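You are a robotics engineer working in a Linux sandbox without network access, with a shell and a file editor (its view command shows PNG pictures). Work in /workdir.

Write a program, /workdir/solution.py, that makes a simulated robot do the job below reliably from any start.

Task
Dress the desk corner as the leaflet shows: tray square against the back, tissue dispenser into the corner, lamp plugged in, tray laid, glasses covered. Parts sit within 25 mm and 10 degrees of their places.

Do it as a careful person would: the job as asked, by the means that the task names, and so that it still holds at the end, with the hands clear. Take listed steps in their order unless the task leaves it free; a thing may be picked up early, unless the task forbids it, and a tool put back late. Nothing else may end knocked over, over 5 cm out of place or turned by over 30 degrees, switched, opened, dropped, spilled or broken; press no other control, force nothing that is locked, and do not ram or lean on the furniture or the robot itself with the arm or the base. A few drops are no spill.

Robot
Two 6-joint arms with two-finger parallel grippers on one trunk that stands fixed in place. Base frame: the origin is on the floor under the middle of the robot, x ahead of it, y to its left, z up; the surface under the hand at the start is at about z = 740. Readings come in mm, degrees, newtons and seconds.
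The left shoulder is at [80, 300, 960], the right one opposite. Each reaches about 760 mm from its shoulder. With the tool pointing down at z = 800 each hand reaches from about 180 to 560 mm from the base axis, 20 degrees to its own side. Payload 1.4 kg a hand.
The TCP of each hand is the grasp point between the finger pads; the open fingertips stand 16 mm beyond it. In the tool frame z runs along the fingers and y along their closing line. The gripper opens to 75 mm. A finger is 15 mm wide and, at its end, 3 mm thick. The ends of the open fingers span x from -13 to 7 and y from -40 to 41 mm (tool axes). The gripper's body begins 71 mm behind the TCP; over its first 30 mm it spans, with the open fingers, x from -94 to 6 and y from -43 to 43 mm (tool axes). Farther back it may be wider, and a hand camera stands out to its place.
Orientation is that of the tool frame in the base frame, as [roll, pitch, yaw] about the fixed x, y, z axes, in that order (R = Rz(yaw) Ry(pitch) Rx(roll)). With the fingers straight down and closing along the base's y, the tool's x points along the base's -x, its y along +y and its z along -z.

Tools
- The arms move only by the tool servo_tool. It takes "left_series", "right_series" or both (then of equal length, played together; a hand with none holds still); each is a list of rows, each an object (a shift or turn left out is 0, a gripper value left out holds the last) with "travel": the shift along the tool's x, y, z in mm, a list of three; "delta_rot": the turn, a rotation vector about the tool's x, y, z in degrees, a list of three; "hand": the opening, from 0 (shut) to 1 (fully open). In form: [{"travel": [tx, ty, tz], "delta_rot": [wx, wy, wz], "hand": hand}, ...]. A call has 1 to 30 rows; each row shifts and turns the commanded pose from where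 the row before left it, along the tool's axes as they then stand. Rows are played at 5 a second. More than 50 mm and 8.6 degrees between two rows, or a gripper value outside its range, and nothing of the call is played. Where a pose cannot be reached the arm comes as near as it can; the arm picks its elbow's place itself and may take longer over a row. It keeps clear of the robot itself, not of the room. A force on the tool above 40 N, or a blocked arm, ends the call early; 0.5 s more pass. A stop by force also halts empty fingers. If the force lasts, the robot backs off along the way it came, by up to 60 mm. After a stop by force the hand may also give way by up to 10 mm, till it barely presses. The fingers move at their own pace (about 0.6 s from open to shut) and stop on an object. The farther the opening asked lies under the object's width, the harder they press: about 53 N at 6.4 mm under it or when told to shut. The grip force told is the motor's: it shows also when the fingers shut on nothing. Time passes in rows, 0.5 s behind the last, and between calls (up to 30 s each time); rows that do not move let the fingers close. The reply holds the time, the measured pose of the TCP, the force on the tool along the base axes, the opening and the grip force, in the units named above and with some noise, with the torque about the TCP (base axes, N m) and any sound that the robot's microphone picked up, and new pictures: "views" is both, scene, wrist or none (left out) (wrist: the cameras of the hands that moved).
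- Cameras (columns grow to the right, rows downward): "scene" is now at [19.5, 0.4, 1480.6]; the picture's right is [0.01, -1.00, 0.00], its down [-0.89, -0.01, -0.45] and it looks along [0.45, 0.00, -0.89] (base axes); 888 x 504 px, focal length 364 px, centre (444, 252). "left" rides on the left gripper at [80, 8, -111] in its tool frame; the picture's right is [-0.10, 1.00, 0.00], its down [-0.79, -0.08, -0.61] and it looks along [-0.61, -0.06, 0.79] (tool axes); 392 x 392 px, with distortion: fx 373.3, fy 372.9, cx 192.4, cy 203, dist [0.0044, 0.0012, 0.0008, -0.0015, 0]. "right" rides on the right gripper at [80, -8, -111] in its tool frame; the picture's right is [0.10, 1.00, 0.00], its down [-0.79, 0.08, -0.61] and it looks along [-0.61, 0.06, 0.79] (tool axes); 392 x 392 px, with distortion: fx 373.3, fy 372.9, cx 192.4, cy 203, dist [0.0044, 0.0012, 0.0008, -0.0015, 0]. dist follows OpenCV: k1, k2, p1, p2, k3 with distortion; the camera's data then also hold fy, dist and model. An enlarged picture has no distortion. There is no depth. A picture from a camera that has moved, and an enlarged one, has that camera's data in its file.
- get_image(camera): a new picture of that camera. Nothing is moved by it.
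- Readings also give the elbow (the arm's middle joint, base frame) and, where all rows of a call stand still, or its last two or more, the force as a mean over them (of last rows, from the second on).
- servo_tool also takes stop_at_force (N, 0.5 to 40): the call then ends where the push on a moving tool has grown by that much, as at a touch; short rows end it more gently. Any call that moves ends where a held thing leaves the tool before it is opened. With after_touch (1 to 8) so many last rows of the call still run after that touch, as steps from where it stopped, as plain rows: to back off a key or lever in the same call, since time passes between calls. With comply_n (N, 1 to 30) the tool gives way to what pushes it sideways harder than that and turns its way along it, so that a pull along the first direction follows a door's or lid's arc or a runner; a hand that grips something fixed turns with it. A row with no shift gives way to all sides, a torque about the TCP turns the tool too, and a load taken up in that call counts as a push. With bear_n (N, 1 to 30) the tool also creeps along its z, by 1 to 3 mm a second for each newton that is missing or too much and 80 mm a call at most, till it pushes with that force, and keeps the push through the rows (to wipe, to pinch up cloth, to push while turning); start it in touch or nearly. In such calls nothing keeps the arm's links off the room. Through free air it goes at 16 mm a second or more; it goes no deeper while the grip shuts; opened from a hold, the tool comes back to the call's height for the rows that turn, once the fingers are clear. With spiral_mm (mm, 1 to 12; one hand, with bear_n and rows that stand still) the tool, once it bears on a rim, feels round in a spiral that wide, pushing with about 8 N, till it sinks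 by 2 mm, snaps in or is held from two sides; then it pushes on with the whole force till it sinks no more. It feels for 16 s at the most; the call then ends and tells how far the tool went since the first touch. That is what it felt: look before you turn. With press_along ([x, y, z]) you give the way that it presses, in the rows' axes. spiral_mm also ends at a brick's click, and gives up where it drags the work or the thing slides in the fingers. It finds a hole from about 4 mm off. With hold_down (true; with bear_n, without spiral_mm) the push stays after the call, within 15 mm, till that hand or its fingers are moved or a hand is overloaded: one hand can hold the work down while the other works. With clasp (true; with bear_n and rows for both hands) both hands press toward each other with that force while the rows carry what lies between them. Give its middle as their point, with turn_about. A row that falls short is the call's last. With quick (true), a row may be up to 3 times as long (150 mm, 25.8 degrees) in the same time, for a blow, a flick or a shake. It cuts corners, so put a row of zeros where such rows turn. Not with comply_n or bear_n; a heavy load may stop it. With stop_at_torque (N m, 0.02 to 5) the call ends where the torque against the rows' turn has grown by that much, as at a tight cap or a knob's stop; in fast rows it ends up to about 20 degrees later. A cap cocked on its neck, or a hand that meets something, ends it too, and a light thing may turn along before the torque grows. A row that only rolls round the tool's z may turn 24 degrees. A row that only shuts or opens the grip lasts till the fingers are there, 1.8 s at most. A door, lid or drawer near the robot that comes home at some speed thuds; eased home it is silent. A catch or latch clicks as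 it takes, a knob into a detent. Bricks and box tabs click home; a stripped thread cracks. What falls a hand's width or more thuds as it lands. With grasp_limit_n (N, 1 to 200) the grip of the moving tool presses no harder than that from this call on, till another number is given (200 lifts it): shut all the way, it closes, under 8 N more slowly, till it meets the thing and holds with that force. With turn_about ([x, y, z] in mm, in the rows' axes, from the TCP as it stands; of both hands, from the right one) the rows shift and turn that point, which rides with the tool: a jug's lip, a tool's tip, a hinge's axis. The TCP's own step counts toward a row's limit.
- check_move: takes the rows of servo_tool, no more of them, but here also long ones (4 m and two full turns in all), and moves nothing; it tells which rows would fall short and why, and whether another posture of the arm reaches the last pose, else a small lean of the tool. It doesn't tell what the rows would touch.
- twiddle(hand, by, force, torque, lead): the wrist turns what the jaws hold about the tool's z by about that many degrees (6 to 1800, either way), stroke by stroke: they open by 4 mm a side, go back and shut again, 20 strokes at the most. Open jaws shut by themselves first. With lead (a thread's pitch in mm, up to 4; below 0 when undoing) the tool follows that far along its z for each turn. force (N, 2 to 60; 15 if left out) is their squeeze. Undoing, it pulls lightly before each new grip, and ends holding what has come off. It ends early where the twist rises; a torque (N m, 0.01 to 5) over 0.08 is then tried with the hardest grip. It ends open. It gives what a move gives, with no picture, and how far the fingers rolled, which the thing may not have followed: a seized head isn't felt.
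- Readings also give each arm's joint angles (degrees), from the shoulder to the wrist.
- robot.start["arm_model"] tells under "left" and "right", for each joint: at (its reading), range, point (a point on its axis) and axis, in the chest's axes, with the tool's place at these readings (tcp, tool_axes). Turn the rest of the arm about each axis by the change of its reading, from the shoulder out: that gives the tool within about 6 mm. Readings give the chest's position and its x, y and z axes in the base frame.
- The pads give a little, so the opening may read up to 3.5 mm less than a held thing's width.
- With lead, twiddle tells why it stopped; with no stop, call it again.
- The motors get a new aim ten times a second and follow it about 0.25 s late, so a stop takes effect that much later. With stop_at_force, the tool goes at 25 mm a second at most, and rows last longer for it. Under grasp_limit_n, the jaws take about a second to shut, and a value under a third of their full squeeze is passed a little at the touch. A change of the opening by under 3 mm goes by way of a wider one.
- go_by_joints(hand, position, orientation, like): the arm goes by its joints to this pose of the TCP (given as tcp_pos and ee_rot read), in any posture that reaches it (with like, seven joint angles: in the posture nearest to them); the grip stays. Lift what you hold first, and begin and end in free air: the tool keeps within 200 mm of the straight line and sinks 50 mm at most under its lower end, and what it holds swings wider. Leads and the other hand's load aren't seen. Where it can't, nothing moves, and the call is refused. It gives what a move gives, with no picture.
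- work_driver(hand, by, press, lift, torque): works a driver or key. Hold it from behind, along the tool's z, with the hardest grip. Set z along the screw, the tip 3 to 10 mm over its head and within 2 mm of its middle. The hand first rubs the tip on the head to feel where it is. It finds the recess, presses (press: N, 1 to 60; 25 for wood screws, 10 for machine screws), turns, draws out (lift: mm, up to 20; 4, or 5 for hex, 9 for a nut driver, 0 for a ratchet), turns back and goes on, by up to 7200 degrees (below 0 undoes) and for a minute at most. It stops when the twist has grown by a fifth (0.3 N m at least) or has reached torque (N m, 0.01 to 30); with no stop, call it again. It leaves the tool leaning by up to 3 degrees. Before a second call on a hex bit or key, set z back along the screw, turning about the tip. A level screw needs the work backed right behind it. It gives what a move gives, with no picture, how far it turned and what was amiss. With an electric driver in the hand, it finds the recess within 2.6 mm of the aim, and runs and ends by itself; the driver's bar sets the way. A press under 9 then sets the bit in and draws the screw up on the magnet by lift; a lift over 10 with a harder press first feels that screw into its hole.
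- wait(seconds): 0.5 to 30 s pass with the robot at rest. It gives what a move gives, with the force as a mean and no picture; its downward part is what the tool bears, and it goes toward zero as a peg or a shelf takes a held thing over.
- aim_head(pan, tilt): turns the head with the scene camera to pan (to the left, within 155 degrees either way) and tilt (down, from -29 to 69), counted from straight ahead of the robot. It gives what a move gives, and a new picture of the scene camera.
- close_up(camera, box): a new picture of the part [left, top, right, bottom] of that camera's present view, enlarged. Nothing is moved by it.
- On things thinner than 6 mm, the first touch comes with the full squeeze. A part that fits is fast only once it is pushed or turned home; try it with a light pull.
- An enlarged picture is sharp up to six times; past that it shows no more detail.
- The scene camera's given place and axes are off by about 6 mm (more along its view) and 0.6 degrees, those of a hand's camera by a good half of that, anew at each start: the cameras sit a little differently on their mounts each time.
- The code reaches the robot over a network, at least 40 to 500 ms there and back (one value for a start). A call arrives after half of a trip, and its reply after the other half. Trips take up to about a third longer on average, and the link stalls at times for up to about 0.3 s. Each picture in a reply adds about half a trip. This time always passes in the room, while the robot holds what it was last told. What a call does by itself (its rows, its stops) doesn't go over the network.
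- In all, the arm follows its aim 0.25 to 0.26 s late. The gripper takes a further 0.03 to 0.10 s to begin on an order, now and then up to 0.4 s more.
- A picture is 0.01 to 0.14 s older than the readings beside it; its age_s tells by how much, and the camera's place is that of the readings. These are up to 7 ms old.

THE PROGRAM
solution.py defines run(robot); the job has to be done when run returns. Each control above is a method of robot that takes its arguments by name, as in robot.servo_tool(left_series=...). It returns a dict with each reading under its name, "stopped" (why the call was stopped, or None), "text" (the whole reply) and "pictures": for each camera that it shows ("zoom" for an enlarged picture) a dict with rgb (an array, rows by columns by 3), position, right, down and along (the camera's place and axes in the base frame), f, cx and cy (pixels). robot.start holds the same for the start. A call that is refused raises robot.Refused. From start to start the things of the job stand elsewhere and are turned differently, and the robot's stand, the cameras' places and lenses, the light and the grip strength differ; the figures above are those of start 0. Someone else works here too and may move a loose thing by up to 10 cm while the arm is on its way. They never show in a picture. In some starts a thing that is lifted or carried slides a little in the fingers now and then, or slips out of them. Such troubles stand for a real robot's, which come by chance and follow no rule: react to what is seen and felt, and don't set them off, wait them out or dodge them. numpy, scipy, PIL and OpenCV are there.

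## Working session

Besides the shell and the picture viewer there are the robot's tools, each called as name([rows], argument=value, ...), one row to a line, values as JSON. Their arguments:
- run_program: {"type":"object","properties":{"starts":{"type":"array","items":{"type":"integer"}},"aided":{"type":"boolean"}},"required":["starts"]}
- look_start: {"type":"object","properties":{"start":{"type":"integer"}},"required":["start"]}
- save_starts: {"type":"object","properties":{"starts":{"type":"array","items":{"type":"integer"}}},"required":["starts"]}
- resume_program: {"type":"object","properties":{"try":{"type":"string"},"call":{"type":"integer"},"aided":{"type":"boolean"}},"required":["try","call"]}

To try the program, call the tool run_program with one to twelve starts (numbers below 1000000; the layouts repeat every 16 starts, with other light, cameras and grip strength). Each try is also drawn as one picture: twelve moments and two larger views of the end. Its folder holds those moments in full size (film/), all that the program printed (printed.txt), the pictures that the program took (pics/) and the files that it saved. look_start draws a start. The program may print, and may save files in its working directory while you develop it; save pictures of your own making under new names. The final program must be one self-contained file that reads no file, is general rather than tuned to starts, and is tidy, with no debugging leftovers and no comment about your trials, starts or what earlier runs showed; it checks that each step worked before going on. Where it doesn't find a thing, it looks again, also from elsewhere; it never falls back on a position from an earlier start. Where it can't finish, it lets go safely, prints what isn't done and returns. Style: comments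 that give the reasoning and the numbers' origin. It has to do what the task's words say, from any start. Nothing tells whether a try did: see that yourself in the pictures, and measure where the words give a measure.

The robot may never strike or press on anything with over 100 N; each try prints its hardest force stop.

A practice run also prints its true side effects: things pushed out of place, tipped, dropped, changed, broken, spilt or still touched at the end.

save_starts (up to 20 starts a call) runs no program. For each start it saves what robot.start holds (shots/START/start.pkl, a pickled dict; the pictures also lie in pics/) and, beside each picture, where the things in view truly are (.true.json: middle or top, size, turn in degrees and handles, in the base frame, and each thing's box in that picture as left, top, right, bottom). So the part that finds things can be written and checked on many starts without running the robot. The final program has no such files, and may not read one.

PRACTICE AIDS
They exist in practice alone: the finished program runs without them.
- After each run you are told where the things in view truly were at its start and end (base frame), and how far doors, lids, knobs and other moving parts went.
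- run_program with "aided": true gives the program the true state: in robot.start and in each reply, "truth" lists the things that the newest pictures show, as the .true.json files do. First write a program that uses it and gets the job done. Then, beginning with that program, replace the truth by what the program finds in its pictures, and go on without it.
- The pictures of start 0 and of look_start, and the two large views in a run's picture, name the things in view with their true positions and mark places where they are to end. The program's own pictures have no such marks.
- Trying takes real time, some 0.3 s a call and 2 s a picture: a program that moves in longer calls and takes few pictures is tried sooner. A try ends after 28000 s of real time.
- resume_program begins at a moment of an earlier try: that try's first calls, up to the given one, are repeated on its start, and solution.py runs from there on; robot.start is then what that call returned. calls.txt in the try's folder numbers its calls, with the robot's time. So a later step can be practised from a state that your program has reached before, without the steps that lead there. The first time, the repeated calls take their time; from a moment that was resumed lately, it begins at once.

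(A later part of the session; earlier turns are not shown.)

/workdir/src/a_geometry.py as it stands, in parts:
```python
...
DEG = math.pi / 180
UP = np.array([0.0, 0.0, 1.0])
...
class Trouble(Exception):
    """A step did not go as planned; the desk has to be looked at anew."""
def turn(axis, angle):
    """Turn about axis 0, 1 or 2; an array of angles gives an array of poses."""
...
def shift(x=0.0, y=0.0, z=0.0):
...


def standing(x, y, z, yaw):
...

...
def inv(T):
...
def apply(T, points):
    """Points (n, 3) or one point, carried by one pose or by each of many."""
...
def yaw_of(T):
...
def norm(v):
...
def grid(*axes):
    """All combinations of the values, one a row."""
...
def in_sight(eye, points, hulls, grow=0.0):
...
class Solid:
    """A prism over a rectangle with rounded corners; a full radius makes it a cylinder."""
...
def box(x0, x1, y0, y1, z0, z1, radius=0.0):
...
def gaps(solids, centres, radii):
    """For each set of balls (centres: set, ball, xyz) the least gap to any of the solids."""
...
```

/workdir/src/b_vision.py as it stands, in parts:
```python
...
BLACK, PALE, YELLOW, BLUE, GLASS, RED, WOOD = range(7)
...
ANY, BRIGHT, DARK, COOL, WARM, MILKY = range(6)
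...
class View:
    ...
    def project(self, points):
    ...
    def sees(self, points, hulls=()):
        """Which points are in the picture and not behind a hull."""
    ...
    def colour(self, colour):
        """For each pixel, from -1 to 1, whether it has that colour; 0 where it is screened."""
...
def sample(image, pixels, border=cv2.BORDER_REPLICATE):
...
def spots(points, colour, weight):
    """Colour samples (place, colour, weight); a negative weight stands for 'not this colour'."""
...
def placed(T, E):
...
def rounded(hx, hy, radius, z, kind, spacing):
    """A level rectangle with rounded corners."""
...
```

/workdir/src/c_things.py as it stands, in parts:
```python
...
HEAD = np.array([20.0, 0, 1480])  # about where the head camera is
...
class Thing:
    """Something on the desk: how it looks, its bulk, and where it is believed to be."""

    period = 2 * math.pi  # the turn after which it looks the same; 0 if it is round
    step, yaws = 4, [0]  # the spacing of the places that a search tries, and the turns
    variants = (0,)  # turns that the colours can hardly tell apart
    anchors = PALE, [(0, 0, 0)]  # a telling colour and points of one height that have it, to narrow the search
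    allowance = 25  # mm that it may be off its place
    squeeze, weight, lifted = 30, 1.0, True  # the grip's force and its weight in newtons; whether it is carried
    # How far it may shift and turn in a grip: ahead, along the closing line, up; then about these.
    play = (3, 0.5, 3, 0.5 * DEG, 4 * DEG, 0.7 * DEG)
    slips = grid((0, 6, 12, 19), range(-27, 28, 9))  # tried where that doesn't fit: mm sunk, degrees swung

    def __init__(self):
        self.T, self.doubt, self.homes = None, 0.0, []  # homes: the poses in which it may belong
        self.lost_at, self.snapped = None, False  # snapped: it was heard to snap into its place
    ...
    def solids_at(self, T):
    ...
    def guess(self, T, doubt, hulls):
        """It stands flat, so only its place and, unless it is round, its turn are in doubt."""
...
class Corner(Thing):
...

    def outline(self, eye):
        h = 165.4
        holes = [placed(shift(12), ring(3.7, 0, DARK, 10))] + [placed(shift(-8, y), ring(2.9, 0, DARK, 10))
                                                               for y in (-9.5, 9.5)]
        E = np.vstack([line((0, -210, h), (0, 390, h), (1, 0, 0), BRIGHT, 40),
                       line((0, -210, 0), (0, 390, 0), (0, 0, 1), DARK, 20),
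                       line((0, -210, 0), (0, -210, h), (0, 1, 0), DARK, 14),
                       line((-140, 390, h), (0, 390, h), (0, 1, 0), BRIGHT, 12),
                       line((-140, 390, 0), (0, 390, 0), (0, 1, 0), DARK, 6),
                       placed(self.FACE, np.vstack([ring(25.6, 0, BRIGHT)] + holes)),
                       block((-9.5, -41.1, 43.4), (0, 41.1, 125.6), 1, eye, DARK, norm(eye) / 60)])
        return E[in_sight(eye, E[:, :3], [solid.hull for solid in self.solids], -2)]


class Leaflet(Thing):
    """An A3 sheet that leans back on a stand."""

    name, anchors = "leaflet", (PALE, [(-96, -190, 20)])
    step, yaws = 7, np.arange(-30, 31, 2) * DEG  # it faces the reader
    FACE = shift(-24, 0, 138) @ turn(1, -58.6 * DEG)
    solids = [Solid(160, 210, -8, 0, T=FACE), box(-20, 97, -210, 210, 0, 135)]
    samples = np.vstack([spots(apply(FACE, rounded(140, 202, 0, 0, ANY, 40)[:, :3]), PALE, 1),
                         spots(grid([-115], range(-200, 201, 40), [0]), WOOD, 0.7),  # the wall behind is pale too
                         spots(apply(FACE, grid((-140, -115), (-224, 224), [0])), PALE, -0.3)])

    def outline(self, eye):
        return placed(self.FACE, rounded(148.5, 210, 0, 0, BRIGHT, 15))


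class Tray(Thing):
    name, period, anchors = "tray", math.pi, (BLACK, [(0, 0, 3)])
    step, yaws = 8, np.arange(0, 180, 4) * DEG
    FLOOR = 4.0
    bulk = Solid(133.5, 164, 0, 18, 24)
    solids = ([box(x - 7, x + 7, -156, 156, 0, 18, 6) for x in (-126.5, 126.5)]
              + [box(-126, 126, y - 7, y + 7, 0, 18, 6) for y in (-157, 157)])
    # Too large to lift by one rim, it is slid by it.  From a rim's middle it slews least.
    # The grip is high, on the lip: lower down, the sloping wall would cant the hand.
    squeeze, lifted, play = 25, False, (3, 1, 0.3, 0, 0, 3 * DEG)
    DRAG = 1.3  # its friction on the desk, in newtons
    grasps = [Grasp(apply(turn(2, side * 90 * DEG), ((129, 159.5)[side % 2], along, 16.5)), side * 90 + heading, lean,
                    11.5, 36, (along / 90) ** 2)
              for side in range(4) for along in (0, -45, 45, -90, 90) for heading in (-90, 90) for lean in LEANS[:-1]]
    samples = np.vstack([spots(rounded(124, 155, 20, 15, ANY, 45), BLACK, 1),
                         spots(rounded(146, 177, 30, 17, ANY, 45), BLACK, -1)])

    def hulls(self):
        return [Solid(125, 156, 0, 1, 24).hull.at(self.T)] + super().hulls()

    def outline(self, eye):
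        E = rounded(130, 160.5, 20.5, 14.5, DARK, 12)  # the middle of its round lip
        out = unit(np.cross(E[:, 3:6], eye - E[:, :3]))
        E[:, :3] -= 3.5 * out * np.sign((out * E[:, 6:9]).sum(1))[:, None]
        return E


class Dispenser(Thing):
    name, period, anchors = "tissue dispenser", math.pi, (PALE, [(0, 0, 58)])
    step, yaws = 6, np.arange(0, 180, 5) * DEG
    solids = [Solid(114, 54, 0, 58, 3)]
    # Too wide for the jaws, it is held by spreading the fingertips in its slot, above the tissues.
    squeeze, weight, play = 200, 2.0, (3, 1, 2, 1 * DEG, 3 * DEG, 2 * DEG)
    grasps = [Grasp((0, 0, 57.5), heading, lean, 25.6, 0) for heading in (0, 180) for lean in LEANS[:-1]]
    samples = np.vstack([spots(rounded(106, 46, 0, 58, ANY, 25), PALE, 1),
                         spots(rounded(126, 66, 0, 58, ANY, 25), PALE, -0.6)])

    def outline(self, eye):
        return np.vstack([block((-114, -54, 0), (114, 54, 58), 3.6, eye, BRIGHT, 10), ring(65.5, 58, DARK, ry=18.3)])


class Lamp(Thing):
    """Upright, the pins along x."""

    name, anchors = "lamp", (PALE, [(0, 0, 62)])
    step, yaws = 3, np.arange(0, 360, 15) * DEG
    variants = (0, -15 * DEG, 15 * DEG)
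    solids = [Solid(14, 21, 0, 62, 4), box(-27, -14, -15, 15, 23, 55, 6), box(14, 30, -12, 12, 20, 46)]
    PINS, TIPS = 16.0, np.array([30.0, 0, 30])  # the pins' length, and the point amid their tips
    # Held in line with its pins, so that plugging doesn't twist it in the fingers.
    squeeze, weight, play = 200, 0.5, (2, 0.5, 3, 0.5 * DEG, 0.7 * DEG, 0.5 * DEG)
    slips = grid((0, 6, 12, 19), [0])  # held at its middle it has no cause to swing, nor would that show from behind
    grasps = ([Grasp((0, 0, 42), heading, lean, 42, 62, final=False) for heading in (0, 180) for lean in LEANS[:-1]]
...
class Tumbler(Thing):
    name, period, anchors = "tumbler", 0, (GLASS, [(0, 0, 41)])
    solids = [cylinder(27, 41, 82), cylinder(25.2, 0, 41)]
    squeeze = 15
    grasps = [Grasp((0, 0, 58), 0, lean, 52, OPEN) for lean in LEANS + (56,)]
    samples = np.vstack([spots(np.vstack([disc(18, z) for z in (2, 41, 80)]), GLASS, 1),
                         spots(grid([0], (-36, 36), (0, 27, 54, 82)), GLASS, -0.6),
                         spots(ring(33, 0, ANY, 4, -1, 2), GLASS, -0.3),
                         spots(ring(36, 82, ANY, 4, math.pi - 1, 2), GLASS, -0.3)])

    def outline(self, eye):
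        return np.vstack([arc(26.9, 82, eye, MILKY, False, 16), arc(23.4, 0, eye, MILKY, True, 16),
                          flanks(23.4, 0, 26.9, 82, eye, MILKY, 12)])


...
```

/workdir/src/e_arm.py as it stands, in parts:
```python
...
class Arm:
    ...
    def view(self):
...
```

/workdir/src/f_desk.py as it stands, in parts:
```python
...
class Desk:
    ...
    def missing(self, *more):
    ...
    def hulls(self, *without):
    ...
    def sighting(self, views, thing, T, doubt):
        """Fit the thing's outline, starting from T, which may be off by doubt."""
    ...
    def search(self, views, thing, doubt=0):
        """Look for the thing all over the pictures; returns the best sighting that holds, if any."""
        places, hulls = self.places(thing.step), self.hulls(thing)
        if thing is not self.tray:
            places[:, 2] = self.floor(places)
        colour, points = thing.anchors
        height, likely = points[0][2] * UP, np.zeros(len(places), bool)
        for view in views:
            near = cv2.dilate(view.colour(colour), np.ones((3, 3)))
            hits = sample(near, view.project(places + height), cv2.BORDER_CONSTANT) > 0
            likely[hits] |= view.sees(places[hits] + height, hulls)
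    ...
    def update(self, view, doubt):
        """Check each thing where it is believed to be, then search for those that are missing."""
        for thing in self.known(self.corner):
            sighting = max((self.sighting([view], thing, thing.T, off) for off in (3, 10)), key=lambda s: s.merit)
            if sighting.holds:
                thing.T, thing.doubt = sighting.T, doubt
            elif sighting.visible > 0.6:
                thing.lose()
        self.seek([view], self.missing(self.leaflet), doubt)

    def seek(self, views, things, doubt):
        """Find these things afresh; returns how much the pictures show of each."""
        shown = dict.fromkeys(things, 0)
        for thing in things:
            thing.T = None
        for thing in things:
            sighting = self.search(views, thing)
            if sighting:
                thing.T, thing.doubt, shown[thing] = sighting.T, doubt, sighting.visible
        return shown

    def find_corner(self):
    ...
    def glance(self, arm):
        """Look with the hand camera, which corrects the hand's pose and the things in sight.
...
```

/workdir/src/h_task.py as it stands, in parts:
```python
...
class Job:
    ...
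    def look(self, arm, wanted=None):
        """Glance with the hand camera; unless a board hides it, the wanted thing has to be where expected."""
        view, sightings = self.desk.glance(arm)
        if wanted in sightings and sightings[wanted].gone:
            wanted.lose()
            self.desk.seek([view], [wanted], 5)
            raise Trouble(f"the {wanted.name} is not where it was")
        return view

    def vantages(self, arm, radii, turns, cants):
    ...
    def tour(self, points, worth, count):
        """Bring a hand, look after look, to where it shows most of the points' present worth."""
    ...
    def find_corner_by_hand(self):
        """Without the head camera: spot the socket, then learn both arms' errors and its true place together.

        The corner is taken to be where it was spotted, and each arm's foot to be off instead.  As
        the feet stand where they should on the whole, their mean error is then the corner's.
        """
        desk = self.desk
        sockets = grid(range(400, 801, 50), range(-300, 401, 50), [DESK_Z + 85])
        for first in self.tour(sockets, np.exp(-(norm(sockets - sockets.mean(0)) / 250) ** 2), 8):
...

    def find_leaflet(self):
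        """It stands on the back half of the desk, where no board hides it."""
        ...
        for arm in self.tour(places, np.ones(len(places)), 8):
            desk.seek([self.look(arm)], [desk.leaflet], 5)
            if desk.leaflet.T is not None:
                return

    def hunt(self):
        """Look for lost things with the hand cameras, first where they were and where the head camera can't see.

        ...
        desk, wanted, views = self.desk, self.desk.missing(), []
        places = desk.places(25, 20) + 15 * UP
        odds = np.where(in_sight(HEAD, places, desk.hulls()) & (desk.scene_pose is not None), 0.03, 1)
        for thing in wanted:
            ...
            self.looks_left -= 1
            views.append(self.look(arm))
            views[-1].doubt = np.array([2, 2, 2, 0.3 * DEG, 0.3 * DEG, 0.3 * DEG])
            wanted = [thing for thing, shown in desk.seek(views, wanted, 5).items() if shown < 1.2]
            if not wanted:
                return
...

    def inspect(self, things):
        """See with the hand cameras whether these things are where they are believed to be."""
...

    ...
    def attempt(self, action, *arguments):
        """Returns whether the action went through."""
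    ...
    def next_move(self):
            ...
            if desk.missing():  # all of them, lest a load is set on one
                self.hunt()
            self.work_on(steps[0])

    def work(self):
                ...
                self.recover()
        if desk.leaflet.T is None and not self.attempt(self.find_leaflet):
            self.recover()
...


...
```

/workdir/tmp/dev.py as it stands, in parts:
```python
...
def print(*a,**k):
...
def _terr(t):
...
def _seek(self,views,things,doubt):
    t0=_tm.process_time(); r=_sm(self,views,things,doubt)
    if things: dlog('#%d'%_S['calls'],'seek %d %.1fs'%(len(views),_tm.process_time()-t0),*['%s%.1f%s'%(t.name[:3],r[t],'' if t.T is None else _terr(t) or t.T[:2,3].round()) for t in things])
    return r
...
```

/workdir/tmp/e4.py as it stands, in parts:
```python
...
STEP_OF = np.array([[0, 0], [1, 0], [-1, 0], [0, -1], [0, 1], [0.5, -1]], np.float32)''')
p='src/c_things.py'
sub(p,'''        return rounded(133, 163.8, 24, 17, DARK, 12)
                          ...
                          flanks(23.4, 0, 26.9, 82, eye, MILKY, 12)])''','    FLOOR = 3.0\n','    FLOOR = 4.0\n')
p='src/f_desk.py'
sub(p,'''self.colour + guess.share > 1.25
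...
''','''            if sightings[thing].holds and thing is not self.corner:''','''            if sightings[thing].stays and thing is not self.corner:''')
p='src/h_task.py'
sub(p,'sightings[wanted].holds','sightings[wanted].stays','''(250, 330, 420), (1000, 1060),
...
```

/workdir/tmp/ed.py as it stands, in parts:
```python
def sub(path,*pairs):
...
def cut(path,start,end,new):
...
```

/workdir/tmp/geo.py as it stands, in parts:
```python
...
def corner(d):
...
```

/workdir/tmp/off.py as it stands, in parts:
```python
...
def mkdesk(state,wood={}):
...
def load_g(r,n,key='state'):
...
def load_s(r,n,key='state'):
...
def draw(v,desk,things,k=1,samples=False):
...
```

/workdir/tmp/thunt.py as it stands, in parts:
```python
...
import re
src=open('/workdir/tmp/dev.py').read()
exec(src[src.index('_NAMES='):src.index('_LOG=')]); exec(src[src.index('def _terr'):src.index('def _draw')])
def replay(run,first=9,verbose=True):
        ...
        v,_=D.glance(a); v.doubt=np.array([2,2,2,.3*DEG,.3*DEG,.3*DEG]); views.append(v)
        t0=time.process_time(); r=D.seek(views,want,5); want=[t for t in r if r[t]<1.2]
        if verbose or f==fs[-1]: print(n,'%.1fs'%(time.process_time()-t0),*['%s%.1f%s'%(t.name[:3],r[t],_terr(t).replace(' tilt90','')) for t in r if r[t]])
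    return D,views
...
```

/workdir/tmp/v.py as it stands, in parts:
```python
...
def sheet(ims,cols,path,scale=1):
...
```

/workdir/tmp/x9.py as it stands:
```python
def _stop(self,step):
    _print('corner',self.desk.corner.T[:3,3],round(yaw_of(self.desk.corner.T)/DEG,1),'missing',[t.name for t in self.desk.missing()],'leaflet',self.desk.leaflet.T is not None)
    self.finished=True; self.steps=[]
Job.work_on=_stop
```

View /workdir/tmp/a.png

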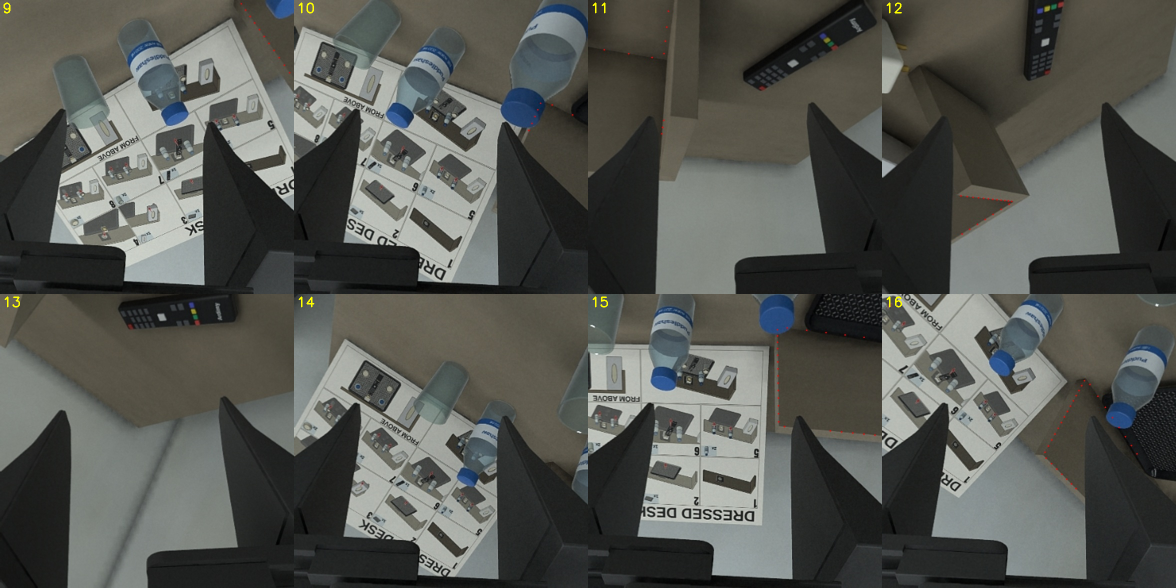

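```bash
cd /workdir/tmp; cat > t1.py <<'E'
from thunt import *
def views_of(run,ns):
    V={}
    for n in ns:
        d,a,G=load_g(run,n); v,_=d.glance(a); v.doubt=np.array([2,2,2,.3*DEG,.3*DEG,.3*DEG]); V[n]=v
    return V,G
ims=[]
for run,p,yaw,ns in (('048_start5',(720-12,-419-5),8,(9,10,14,15,16)),('048_start14',(669+9,-390),2,range(9,14))):
  V,G=views_of(run,ns); D=mkdesk(G['state'],G['wood']); t=D.leaflet
  T=standing(*p,740,yaw*DEG)
  for n,v in V.items():
    s=D.sighting([v],t,T,14)
    if s.visible>.1:
        P=apply(s.T,t.samples[:,:3]); ok=v.sees(P,s.guess.hulls)
        print(n,'%.2f/%.2f/%.1f'%(s.colour,s.guess.share,s.visible),(s.T-T)[:2,3],round(yaw_of(s.T)/DEG),[round(float(sample(v.colour(c),v.project(P[ok&(t.samples[:,3]==c)&(t.samples[:,4]*sg>0)])).mean()),1) for c,sg in((PALE,1),(WOOD,1),(PALE,-1))],np.round(np.median(sample(v.shade,v.project(P[ok&(t.samples[:,3]==PALE)&(t.samples[:,4]>0)]))-v.wood,0).astype(float),2).tolist(),bool(v.sees(apply(s.T,[t.anchors[1][0]]))[0]))
        t.T=s.T; ims.append(draw(v,D,[t],1,True)); t.T=None
  s=D.search(list(V.values()),t); print('joint',s and (s.T[:2,3],s.colour,s.guess.share))
sheet(ims,4,'/workdir/tmp/a.png',1)
E
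python3 t1.py 2>&1| grep -v Warn| cut -c1-150
```

```text
  print(n,'%.2f/%.2f/%.1f'%(s.colour,s.guess.share,s.visible),(s.T-T)[:2,3],round(yaw_of(s.T)/DEG),[round(float(sample(v.colour(c),v.project(P[ok&(t.s
  ret = ret.dtype.type(ret / rcount)
9 0.67/0.87/0.6 [-5.5 -6.3] 8 [0.8, 0.5, -1.0] [0.44, -0.14, -0.01] False
10 0.23/0.78/0.6 [-2.6 -3.6] 8 [0.3, -0.0, nan] [0.48, -0.13, -0.01] True
14 0.36/0.83/0.6 [-2.9  0.4] 7 [0.3, 0.2, -0.2] [0.43, -0.14, -0.01] True
15 0.28/0.94/0.5 [-8.  -4.8] 7 [0.4, 0.1, nan] [0.46, -0.13, -0.01] False
16 0.52/0.92/0.4 [-7. -8.] 8 [0.6, 0.2, -1.0] [0.49, -0.13, -0.01] False
joint None
9 0.56/0.85/0.5 [-4.4  0.3] 2 [0.8, 0.3, -0.9] [0.45, -0.12, -0.01] True
12 0.43/0.84/0.5 [-1.   0.9] 2 [0.3, 0.3, -1.0] [0.29, -0.12, -0.01] True
13 0.57/0.84/0.5 [-5.1  0.1] 2 [0.6, 0.4, -1.0] [0.4, -0.12, -0.01] True
joint (array([ 674.1, -389.8]), np.float64(0.5204351540261309), np.float32(0.8420487))
```

View /workdir/tmp/a.png

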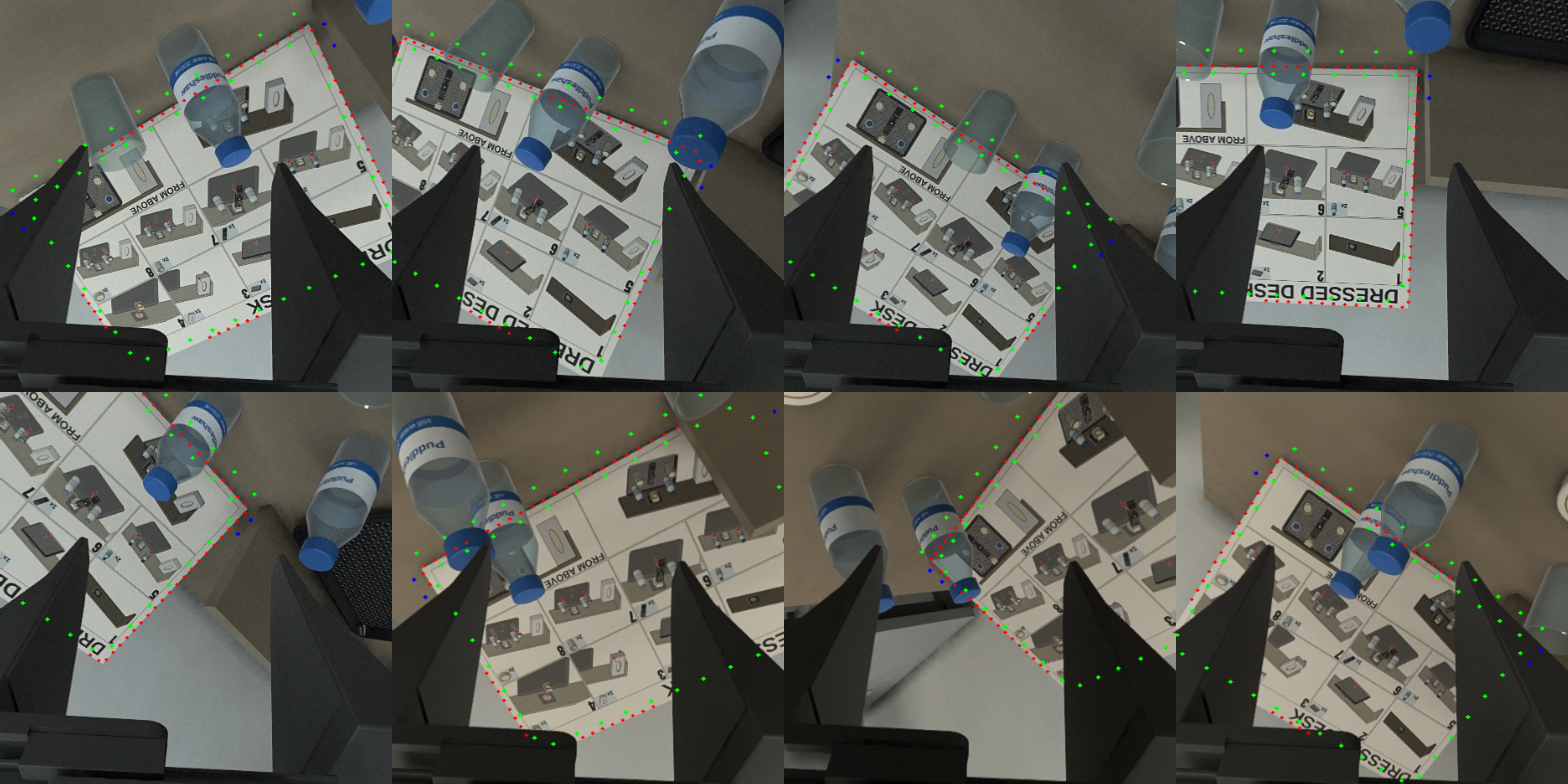

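```bash
cd /workdir; cat > tmp/p.py <<'E'
from ed import *
cut('src/c_things.py','''    name, anchors = "leaflet"''','''    def outline(self, eye):
        return placed(self.FACE, rounded(148.5''','''    name, anchors = "leaflet", (PALE, [(-24, y, 138) for y in (-70, 0, 70)])
    step, yaws, inset = 7, np.arange(-30, 31, 3) * DEG, 120  # it faces the reader
    FACE = shift(-24, 0, 138) @ turn(1, -58.6 * DEG)
    solids = [Solid(160, 210, -8, 0, T=FACE), box(-20, 97, -210, 210, 0, 135)]
    MARGIN = apply(FACE, rounded(140, 202, 0, 0, ANY, 40)[:, :3])
    samples = np.vstack([spots(MARGIN, PALE, 0.6), spots(MARGIN, WOOD, -0.6),
                         spots(grid([-115], range(-200, 201, 40), [0]), PALE, -0.7),
                         spots(apply(FACE, grid((-140, -115), (-224, 224), [0])), PALE, -0.3)])

''')
sub('src/c_things.py','''    step, yaws = 4, [0]  # the spacing of the places that a search tries, and the turns
''','''    step, yaws, inset = 4, [0], 0  # a search tries places so far apart, these turns, so far from the desk's edge
''','''    allowance = 25 ''','''    mimics = ()  # kinds of things of which a part looks like it
    allowance = 25 ''','''    name, anchors = "lamp", (PALE, [(0, 0, 62)])''','''    name, anchors, mimics = "lamp", (PALE, [(0, 0, 62)]), Dispenser''',
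'''    name, period, anchors = "tumbler", 0, (GLASS, [(0, 0, 41)])''','''    name, period, anchors, mimics = "tumbler", 0, (GLASS, [(0, 0, 41)]), Bottle''')
sub('src/f_desk.py','self.places(thing.step), self.hulls(thing)','self.places(thing.step, thing.inset), self.hulls(thing)',
'''        """Find these things afresh; returns how much the pictures show of each."""
        shown = dict.fromkeys(things, 0)
''','''        """Find these things afresh; returns those that two pictures don't yet bear out."""
        unsure = []
''','''                thing.T, thing.doubt, shown[thing] = sighting.T, doubt, sighting.visible
        return shown
''','''                thing.T, thing.doubt = sighting.T, doubt
            if (not sighting or sighting.visible < 1.4 - thing.reach / 400  # large things never show whole
                    or any(isinstance(other, thing.mimics) for other in unsure)):
                unsure.append(thing)
        return unsure
''')
sub('src/h_task.py','''            wanted = [thing for thing, shown in desk.seek(views, wanted, 5).items() if shown < 1.2]
''','''            wanted = desk.seek(views, wanted, 5)
''','''        places = desk.places(25, 20) + 15 * UP
''','''        places = np.vstack([desk.places(30, 20) + z * UP for z in (15, 110)])
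''','''        desk = self.desk
        places = apply(desk.corner.T, grid(range(50, 201, 50)''','''        desk, views = self.desk, []
        places = apply(desk.corner.T, grid(range(50, 201, 50)''','''            desk.seek([self.look(arm)], [desk.leaflet], 5)
''','''            views.append(self.look(arm))
            desk.seek(views, [desk.leaflet], 5)
''','''            views[-1].doubt = np.array([2, 2, 2, 0.3 * DEG, 0.3 * DEG, 0.3 * DEG])
''','','''            raise Trouble(f"the {wanted.name} is not where it was")
''','''            raise Trouble(f"the {wanted.name} is not where it was")
        view.doubt = np.array([2, 2, 2, 0.3 * DEG, 0.3 * DEG, 0.3 * DEG])  # how well hand views agree
''')
sub('tmp/dev.py',"'%s%.1f%s'%(t.name[:3],r[t],'' if t.T is None else _terr(t) or t.T[:2,3].round()) for t in things]","'%s%s%s'%(t.name[:3],'?' if t in r else '!',(_terr(t) or str(t.T[:2,3].round())).replace(' tilt90','')) for t in things if t.T is not None]")
sub('tmp/thunt.py','want=[t for t in r if r[t]<1.2]','old,want=want,r',"'%s%.1f%s'%(t.name[:3],r[t],_terr(t).replace(' tilt90','')) for t in r if r[t]","'%s%s%s'%(t.name[:3],'?' if t in r else '!',_terr(t).replace(' tilt90','')) for t in old if t.T is not None")
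E
PYTHONPATH=tmp python3 tmp/p.py; cd tmp; cat > t1.py <<'E'
from thunt import *
# leaflet: each hand view singly, and the head surveys
for run in sorted(glob.glob('/workdir/runs/04[78]_*'))[int(sys.argv[1])::2]:
    run=run.split('/')[-1]; out=[]
    for n in range(9,13):
        d,a,G=load_g(run,n); 
        for t in d.loose+[d.leaflet]: t.T=None
        v,_=d.glance(a); v.doubt=np.array([2,2,2,.3*DEG,.3*DEG,.3*DEG])
        s=d.search([v],d.leaflet)
        out.append('-' if not s else '(%.0f,%.0f,%.0f %.1f/%.1f/%.1f)'%(*(inv(d.corner.T)@s.T)[:2,3],yaw_of(s.T)/DEG,s.colour,s.guess.share,s.visible))
    print(run,*out)
for run in sorted(glob.glob('/workdir/runs/03[4-7]_*'))[int(sys.argv[1])::2]:
    f=sorted(glob.glob(run+'/s*.pkl')); run=run.split('/')[-1]
    if not f: continue
    d,v,G=load_s(run,int(f[0][-7:-4])); old=d.leaflet.T; d.leaflet.T=None; t0=time.process_time(); s=d.search([v],d.leaflet)
    print(run,'-' if not s else '(%.0f,%.0f,%.0f %.1f/%.1f/%.1f)'%(*(inv(d.corner.T)@s.T)[:2,3],yaw_of(s.T)/DEG,s.colour,s.guess.share,s.visible),None if old is None else (inv(d.corner.T)@old)[:2,3].round(),'%.1fs'%(time.process_time()-t0))
E
(python3 t1.py 0 > o1.txt 2>&1 & python3 t1.py 1 > o2.txt 2>&1; wait); cat o1.txt o2.txt | sort
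```

```text
036_start22 (170,-396,-8 0.8/0.7/0.8) [ 170. -396.] 0.3s
036_start23 (172,-393,2 0.9/0.9/0.8) [ 172. -393.] 0.6s
036_start24 (203,-378,5 0.8/1.0/0.8) [ 203. -378.] 0.3s
036_start25 (183,-346,3 0.9/1.0/0.8) [ 183. -346.] 0.3s
036_start26 (182,-409,-11 0.8/1.0/0.8) [ 183. -409.] 0.4s
036_start27 (165,-419,-4 0.8/1.0/0.8) [ 165. -419.] 0.4s
037_start29 (183,-349,8 0.8/1.0/0.8) [ 183. -349.] 0.6s
037_start30 (161,-330,2 0.8/0.9/0.7) [ 161. -329.] 0.4s
037_start31 (219,-366,4 0.8/0.8/0.8) [ 219. -366.] 0.6s
037_start32 (175,-329,8 0.8/0.9/0.7) [ 175. -329.] 0.4s
037_start33 (221,-388,-1 0.8/0.9/0.8) [ 221. -388.] 0.6s
037_start34 (150,-367,-1 0.8/1.0/0.7) [ 150. -367.] 0.6s
037_start35 (171,-403,15 0.9/1.0/0.8) [ 170. -403.] 0.4s
037_start36 (181,-381,-3 0.8/0.9/0.8) [ 181. -381.] 0.5s
037_start37 (162,-409,8 0.8/0.9/0.8) [ 162. -409.] 0.3s
037_start38 (170,-396,-8 0.8/0.9/0.8) [ 169. -396.] 0.5s
037_start39 (173,-394,2 0.9/0.9/0.8) [ 173. -394.] 0.4s
047_start0 (182,-442,8 0.6/0.7/0.7) (219,-588,28 0.7/0.6/0.9) - -
047_start1 (218,-385,-2 0.9/0.8/0.7) - - -
047_start2 - (143,-363,-2 0.9/0.9/0.7) (145,-371,-1 0.8/1.0/0.7) -
047_start3 (164,-407,16 0.9/0.9/0.8) - - -
047_start4 (185,-378,-6 0.7/0.9/0.7) (183,-472,-6 0.7/0.7/0.7) - -
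047_start5 (156,-411,7 0.8/0.9/0.8) - - -
047_start6 (164,-390,-8 0.7/0.8/0.6) - (-162,132,-14 0.7/0.7/0.8) -
047_start7 (166,-399,3 0.9/0.9/0.7) (168,-396,3 0.9/1.0/0.8) (229,-503,28 0.8/0.8/0.8) -
048_start10 (208,-291,-12 0.7/0.9/0.5) (181,-411,-13 0.9/0.9/0.9) - -
048_start11 (173,-357,-4 0.7/0.8/0.6) - - -
048_start12 (174,-386,-14 0.9/0.8/0.7) (177,-383,-13 0.8/0.8/0.6) - -
048_start13 (187,-354,8 0.9/0.8/0.7) - (232,259,-26 0.9/0.6/0.3) -
048_start14 (153,-326,2 0.8/0.8/0.5) - - -
048_start15 (209,-360,4 0.9/1.0/0.6) - - -
048_start3 (163,-408,17 0.8/0.9/0.6) (165,-404,16 0.9/0.9/0.8) - -
048_start5 (160,-411,8 0.8/0.9/0.6) (163,-407,8 0.8/0.8/0.6) - -
048_start8 (202,-293,5 0.8/0.6/0.5) (193,-379,5 0.8/0.9/0.6) - -
048_start9 (181,-349,4 0.8/1.0/0.7) - - -
```

```bash
cd /workdir; cat > tmp/p.py <<'E'
from ed import *
sub('src/c_things.py','''    mimics = ()  #''','''    enough = 1.3  # so much of it has to show, summed over the pictures, to be sure of it
    mimics = ()  #''','''    step, yaws = 8, np.arange(0, 180, 4) * DEG
''','''    step, yaws, enough = 8, np.arange(0, 180, 4) * DEG, 0.9
''','''    step, yaws = 6, np.arange(0, 180, 5) * DEG
''','''    step, yaws, enough = 6, np.arange(0, 180, 5) * DEG, 1.1
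''','(-224, 224), [0])), PALE, -0.3)','(-224, 224), [0])), PALE, -0.7)')
sub('src/f_desk.py','''            if (not sighting or sighting.visible < 1.4 - thing.reach / 400  # large things never show whole
                    or any(isinstance(other, thing.mimics) for other in unsure)):''','''            if not sighting or sighting.visible < thing.enough or any(isinstance(t, thing.mimics) for t in unsure):''')
cut('src/h_task.py','    def find_leaflet(self):','    def inspect(','''    def hunt(self, wanted):
        """Look for things with the hand cameras, first where they were and where the head camera can't see.

        One picture shows little and may deceive, so all are judged together till they bear out each thing.
        """
        desk, views = self.desk, []
        places = np.vstack([desk.places(30, 20) + z * UP for z in (15, 110)])
        odds = np.where(in_sight(HEAD, places, desk.hulls()) & (desk.scene_pose is not None), 0.03, 1)
        for thing in wanted:
            if thing.lost_at is not None:  # it may have been moved by 100 mm
                odds *= 1 + 30 * np.exp(-(norm((places - thing.lost_at)[:, :2]) / 100) ** 2)
        behind = apply(inv(desk.corner.T), places)[:, 0]
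        if desk.leaflet in wanted:  # it stands farther back than the board, the others seldom do
            odds = 1.0 * (behind > 50)
        else:
            odds *= np.exp(-np.maximum(behind, 0) / 100)
        worth = odds.copy()
        for arm in self.tour(places, worth, min(24, self.looks_left)):
            self.looks_left -= 1
            views.append(self.look(arm))
            wanted = desk.seek(views, wanted, 5)
            if not wanted:
                return
            if any(thing.T is None for thing in wanted):
                worth[:] = odds
            else:
                worth[:] = gaps([solid for t in wanted for solid in t.solids_at(t.T)], places[:, None], 0) < 20

''')
sub('src/h_task.py','self.hunt()','self.hunt(desk.missing())','self.attempt(self.find_leaflet)','self.attempt(self.hunt, [desk.leaflet])')
sub('tmp/x9.py',"'leaflet',self.desk.leaflet.T is not None","'leaflet',self.desk.leaflet.T is not None and (inv(self.desk.corner.T)@self.desk.leaflet.T)[:2,3].round(),*[t.name[:3]+_terr(t).replace(' tilt90','') for t in self.desk.loose]")
E
PYTHONPATH=tmp python3 tmp/p.py; python3 tmp/build.py tmp/dev.py tmp/x8.py tmp/x9.py
```

```text
(no output)
```

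run_program(starts=[0,4,5,8,10,11,14], aided=true)

```text
start 0: the program ran to its end; ended at 335 s after 98 calls; force stops 0; side effects: none; picture: runs/049_start0/film.png
truly, at the start (base frame, mm): guest tray middle [341.0, -30.0, 749.0], turned -98.0 degrees; tissue dispenser middle [357.0, 266.0, 769.0], turned -20.0 degrees; mini water bottle middle [403.0, -491.0, 808.0], turned 53.0 degrees; small tumbler middle [394.0, -308.0, 781.0], turned 101.0 degrees; glass cover middle [225.0, -278.0, 748.0], turned 73.0 degrees; mini water bottle middle [516.0, -370.0, 808.0], turned 84.0 degrees; small tumbler middle [257.0, -481.0, 781.0], turned -46.0 degrees; glass cover middle [234.0, -375.0, 748.0], turned 99.0 degrees; television handset middle [337.0, 576.0, 749.0], turned 86.0 degrees; plug-in lamp middle [289.0, 449.0, 771.0], turned -121.0 degrees; leaflet middle [683.0, -339.0, 873.0], turned -82.0 degrees
truly, at the end (base frame, mm): guest tray middle [341.0, -30.0, 749.0], turned -98.0 degrees; tissue dispenser middle [357.0, 266.0, 769.0], turned -20.0 degrees; mini water bottle middle [403.0, -491.0, 808.0], turned 53.0 degrees; small tumbler middle [394.0, -308.0, 781.0], turned 101.0 degrees; glass cover middle [225.0, -278.0, 748.0], turned 73.0 degrees; mini water bottle middle [516.0, -370.0, 808.0], turned 84.0 degrees; small tumbler middle [257.0, -481.0, 781.0], turned -46.0 degrees; glass cover middle [234.0, -375.0, 748.0], turned 99.0 degrees; television handset middle [337.0, 576.0, 749.0], turned 86.0 degrees; plug-in lamp middle [289.0, 449.0, 771.0], turned -121.0 degrees; leaflet middle [683.0, -339.0, 873.0], turned -82.0 degrees
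corner [506.  -12.6 740. ] -0.3 missing [] leaflet [ 177. -382.] tra(-0,3,-0,0d) tis(-4,4,0,-0d) bot(-4,-1,1) bot(-4,-1,1) lam(-5,5,0,0d) cov(-5,5,1) cov(-4,1,1) rem(-5,5,1,-0d) tum(-6,-2,0) tum(-6,-1,0)
The desk corner is dressed.
calls 98 cpu 69

start 4: the program ran to its end; ended at 283 s after 90 calls; force stops 0; side effects: none; picture: runs/049_start4/film.png
truly, at the start (base frame, mm): guest tray middle [369.0, 161.0, 749.0], turned -88.0 degrees; tissue dispenser middle [274.0, 507.0, 769.0], turned 172.0 degrees; mini water bottle middle [308.0, -186.0, 808.0], turned 62.0 degrees; small tumbler middle [509.0, -61.0, 781.0], turned -14.0 degrees; glass cover middle [241.0, -72.0, 748.0], turned -87.0 degrees; mini water bottle middle [503.0, -201.0, 808.0], turned -132.0 degrees; small tumbler middle [409.0, -125.0, 781.0], turned -47.0 degrees; glass cover middle [209.0, -188.0, 748.0], turned -4.0 degrees; plug-in lamp middle [350.0, 695.0, 771.0], turned -88.0 degrees; leaflet middle [691.0, -192.0, 873.0], turned -93.0 degrees
truly, at the end (base frame, mm): guest tray middle [369.0, 161.0, 749.0], turned -88.0 degrees; tissue dispenser middle [274.0, 507.0, 769.0], turned 172.0 degrees; mini water bottle middle [308.0, -186.0, 808.0], turned 62.0 degrees; small tumbler middle [509.0, -61.0, 781.0], turned -14.0 degrees; glass cover middle [241.0, -72.0, 748.0], turned -87.0 degrees; mini water bottle middle [503.0, -201.0, 808.0], turned -132.0 degrees; small tumbler middle [409.0, -125.0, 781.0], turned -47.0 degrees; glass cover middle [209.0, -188.0, 748.0], turned -4.0 degrees; television handset middle [573.0, 388.0, 749.0], turned -165.0 degrees
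corner [507.  184.3 740. ] -1.7 missing [] leaflet [ 185. -381.] tra(-1,-8,-0,0d) tis(1,-1,0,-1d) bot(-8,-4,1) bot(-13,-7,0) lam(4,-0,-0,-2d) cov(-11,1,1) cov(-10,-2,1) rem(5,-3,0,-1d) tum(-10,-0,0) tum(-7,-8,0)
The desk corner is dressed.
calls 90 cpu 46

start 5: the program ran to its end; ended at 238 s after 75 calls; force stops 0; side effects: none; picture: runs/049_start5/film.png
truly, at the start (base frame, mm): guest tray middle [388.0, -51.0, 749.0], turned -3.0 degrees; tissue dispenser middle [415.0, 240.0, 769.0], turned 168.0 degrees; mini water bottle middle [425.0, -257.0, 808.0], turned 17.0 degrees; small tumbler middle [353.0, -365.0, 781.0], turned -23.0 degrees; glass cover middle [305.0, -270.0, 748.0], turned -161.0 degrees; mini water bottle middle [535.0, -365.0, 808.0], turned -100.0 degrees; small tumbler middle [537.0, -462.0, 781.0], turned 3.0 degrees; glass cover middle [262.0, -389.0, 748.0], turned 87.0 degrees; television handset middle [490.0, 545.0, 749.0], turned -117.0 degrees; plug-in lamp middle [352.0, 396.0, 771.0], turned -67.0 degrees
truly, at the end (base frame, mm): guest tray middle [388.0, -51.0, 749.0], turned -3.0 degrees; tissue dispenser middle [415.0, 240.0, 769.0], turned 168.0 degrees; mini water bottle middle [425.0, -257.0, 808.0], turned 17.0 degrees; small tumbler middle [353.0, -365.0, 781.0], turned -23.0 degrees; glass cover middle [305.0, -270.0, 748.0], turned -161.0 degrees; mini water bottle middle [535.0, -365.0, 808.0], turned -100.0 degrees; small tumbler middle [537.0, -462.0, 781.0], turned 3.0 degrees; glass cover middle [262.0, -389.0, 748.0], turned 87.0 degrees; television handset middle [490.0, 545.0, 749.0], turned -117.0 degrees
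corner [550.5 -17.2 740. ] -1.1 missing [] leaflet [ 160. -410.] tra(-10,-9,-0,-1d) tis(-5,-3,-0,-1d) bot(-15,-5,1) bot(-15,-7,0) lam(-5,1,-0,-2d) cov(-16,-1,1) cov(-18,1,1) rem(-0,-1,0,-2d) tum(-19,-3,0) tum(-20,-8,0)
The desk corner is dressed.
calls 75 cpu 38

start 8: the program ran to its end; ended at 290 s after 93 calls; force stops 0; side effects: none; picture: runs/049_start8/film.png
truly, at the start (base frame, mm): guest tray middle [403.0, 30.0, 749.0], turned 83.0 degrees; tissue dispenser middle [363.0, 349.0, 769.0], turned -3.0 degrees; mini water bottle middle [540.0, -239.0, 808.0], turned -99.0 degrees; small tumbler middle [370.0, -202.0, 781.0], turned -115.0 degrees; glass cover middle [381.0, -328.0, 748.0], turned -81.0 degrees; mini water bottle middle [490.0, -321.0, 808.0], turned -152.0 degrees; small tumbler middle [549.0, -430.0, 781.0], turned -10.0 degrees; glass cover middle [399.0, -421.0, 748.0], turned -4.0 degrees; television handset middle [410.0, 529.0, 749.0], turned 65.0 degrees; plug-in lamp middle [241.0, 492.0, 771.0], turned -90.0 degrees
truly, at the end (base frame, mm): guest tray middle [403.0, 30.0, 749.0], turned 83.0 degrees; tissue dispenser middle [363.0, 349.0, 769.0], turned -3.0 degrees; mini water bottle middle [540.0, -239.0, 808.0], turned -99.0 degrees; small tumbler middle [370.0, -202.0, 781.0], turned -115.0 degrees; glass cover middle [381.0, -328.0, 748.0], turned -81.0 degrees; mini water bottle middle [490.0, -321.0, 808.0], turned -152.0 degrees; small tumbler middle [549.0, -430.0, 781.0], turned -10.0 degrees; glass cover middle [399.0, -421.0, 748.0], turned -4.0 degrees; television handset middle [410.0, 529.0, 749.0], turned 65.0 degrees; plug-in lamp middle [241.0, 492.0, 771.0], turned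 -90.0 degrees; leaflet middle [762.0, -339.0, 873.0], turned -85.0 degrees
corner [552.1  43.9 740. ] 0.3 missing [] leaflet [ 193. -374.] tra(-8,3,-0,-0d) tis(-10,4,0,-0d) bot(-6,3,1) bot(-6,3,0) lam(-12,6,-0,-0d) cov(-6,3,0) cov(-7,2,1) rem(-10,4,0,1d) tum(-8,2,0) tum(-10,2,0)
The desk corner is dressed.
calls 93 cpu 63

start 10: the program ran to its end; ended at 215 s after 73 calls; force stops 0; side effects: none; picture: runs/049_start10/film.png
truly, at the start (base frame, mm): guest tray middle [412.0, 54.0, 749.0], turned -93.0 degrees; tissue dispenser middle [367.0, 330.0, 769.0], turned 172.0 degrees; mini water bottle middle [485.0, -287.0, 808.0], turned -25.0 degrees; small tumbler middle [519.0, -420.0, 781.0], turned -9.0 degrees; glass cover middle [257.0, -202.0, 748.0], turned 139.0 degrees; mini water bottle middle [381.0, -426.0, 808.0], turned -75.0 degrees; small tumbler middle [294.0, -431.0, 781.0], turned 17.0 degrees; glass cover middle [358.0, -249.0, 748.0], turned -179.0 degrees; television handset middle [550.0, 539.0, 749.0], turned 88.0 degrees; plug-in lamp middle [338.0, 495.0, 771.0], turned -52.0 degrees
truly, at the end (base frame, mm): guest tray middle [412.0, 54.0, 749.0], turned -93.0 degrees; tissue dispenser middle [367.0, 330.0, 769.0], turned 172.0 degrees; mini water bottle middle [485.0, -287.0, 808.0], turned -25.0 degrees; small tumbler middle [519.0, -420.0, 781.0], turned -9.0 degrees; glass cover middle [257.0, -202.0, 748.0], turned 139.0 degrees; mini water bottle middle [381.0, -426.0, 808.0], turned -75.0 degrees; small tumbler middle [294.0, -431.0, 781.0], turned 17.0 degrees; glass cover middle [358.0, -249.0, 748.0], turned -179.0 degrees; television handset middle [550.0, 539.0, 749.0], turned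 88.0 degrees; plug-in lamp middle [338.0, 495.0, 771.0], turned -52.0 degrees
corner [556.4  31.6 740. ] -0.9 missing [] leaflet [ 181. -411.] tra(-12,-9,-0,-1d) tis(-0,-3,0,-0d) bot(-10,-6,1) bot(-9,-8,1) lam(2,-3,-0,-1d) cov(-10,-8,1) cov(-9,-4,0) rem(1,-5,0,-1d) tum(-11,-4,0) tum(-13,-8,0)
The desk corner is dressed.
calls 73 cpu 46

start 11: the program ran to its end; ended at 362 s after 107 calls; force stops 0; side effects: none; picture: runs/049_start11/film.png
truly, at the start (base frame, mm): guest tray middle [327.0, -9.0, 749.0], turned -97.0 degrees; tissue dispenser middle [384.0, 288.0, 769.0], turned 151.0 degrees; mini water bottle middle [451.0, -437.0, 808.0], turned 155.0 degrees; small tumbler middle [349.0, -280.0, 781.0], turned 135.0 degrees; glass cover middle [222.0, -265.0, 748.0], turned 8.0 degrees; mini water bottle middle [581.0, -150.0, 808.0], turned 110.0 degrees; small tumbler middle [355.0, -446.0, 781.0], turned -109.0 degrees; glass cover middle [259.0, -374.0, 748.0], turned 153.0 degrees; television handset middle [463.0, 493.0, 749.0], turned 76.0 degrees; plug-in lamp middle [219.0, 463.0, 771.0], turned -116.0 degrees
truly, at the end (base frame, mm): guest tray middle [327.0, -9.0, 749.0], turned -97.0 degrees; tissue dispenser middle [384.0, 288.0, 769.0], turned 151.0 degrees; mini water bottle middle [451.0, -437.0, 808.0], turned 155.0 degrees; small tumbler middle [349.0, -280.0, 781.0], turned 135.0 degrees; glass cover middle [222.0, -265.0, 748.0], turned 8.0 degrees; mini water bottle middle [581.0, -150.0, 808.0], turned 110.0 degrees; small tumbler middle [355.0, -446.0, 781.0], turned -109.0 degrees; glass cover middle [259.0, -374.0, 748.0], turned 153.0 degrees; television handset middle [463.0, 493.0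, 749.0], turned 76.0 degrees; plug-in lamp middle [219.0, 463.0, 771.0], turned -116.0 degrees
corner [515.1 -14.1 740. ] -0.6 missing [] leaflet [ 159. -420.] tra(10,1,-0,-1d) tis(6,-2,-0,-0d) bot(1,-5,1) bot(4,-5,1) lam(7,0,-0,-0d) cov(1,-1,1) cov(3,-1,1) rem(8,-0,0,-0d) tum(-0,-3,0) tum(2,-2,0)
The desk corner is dressed.
calls 107 cpu 77

start 14: the program ran to its end; ended at 737 s after 164 calls; force stops 0; side effects: none; picture: runs/049_start14/film.png
truly, at the start (base frame, mm): guest tray middle [347.0, -18.0, 749.0], turned -97.0 degrees; tissue dispenser middle [381.0, 260.0, 769.0], turned 6.0 degrees; mini water bottle middle [495.0, -464.0, 808.0], turned -78.0 degrees; small tumbler middle [430.0, -274.0, 781.0], turned 136.0 degrees; glass cover middle [238.0, -294.0, 748.0], turned -61.0 degrees; mini water bottle middle [398.0, -464.0, 808.0], turned -66.0 degrees; small tumbler middle [275.0, -543.0, 781.0], turned -47.0 degrees; glass cover middle [338.0, -352.0, 748.0], turned -75.0 degrees; television handset middle [462.0, 454.0, 749.0], turned -160.0 degrees; plug-in lamp middle [202.0, 417.0, 771.0], turned -106.0 degrees; leaflet middle [669.0, -390.0, 873.0], turned -88.0 degrees
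truly, at the end (base frame, mm): guest tray middle [347.0, -18.0, 749.0], turned -97.0 degrees; tissue dispenser middle [381.0, 260.0, 769.0], turned 6.0 degrees; mini water bottle middle [495.0, -464.0, 808.0], turned -78.0 degrees; small tumbler middle [430.0, -274.0, 781.0], turned 136.0 degrees; glass cover middle [238.0, -294.0, 748.0], turned -61.0 degrees; mini water bottle middle [398.0, -464.0, 808.0], turned -66.0 degrees; small tumbler middle [275.0, -543.0, 781.0], turned -47.0 degrees; glass cover middle [338.0, -352.0, 748.0], turned -75.0 degrees; television handset middle [462.0, 454.0, 749.0], turned -160.0 degrees; plug-in lamp middle [202.0, 417.0, 771.0], turned -106.0 degrees
corner [521.7 -62.3 740. ] -0.1 missing ['lamp'] leaflet [ 155. -328.] tra(7,-0,-0,-1d) tis(11,2,-0,-1d) bot(11,-2,0) bot(12,-4,1) lam cov(11,-2,1) cov(10,2,1) rem(15,3,0,-0d) tum(11,-0,0) tum(14,-8,0)
The desk corner is dressed.
calls 164 cpu 330
```

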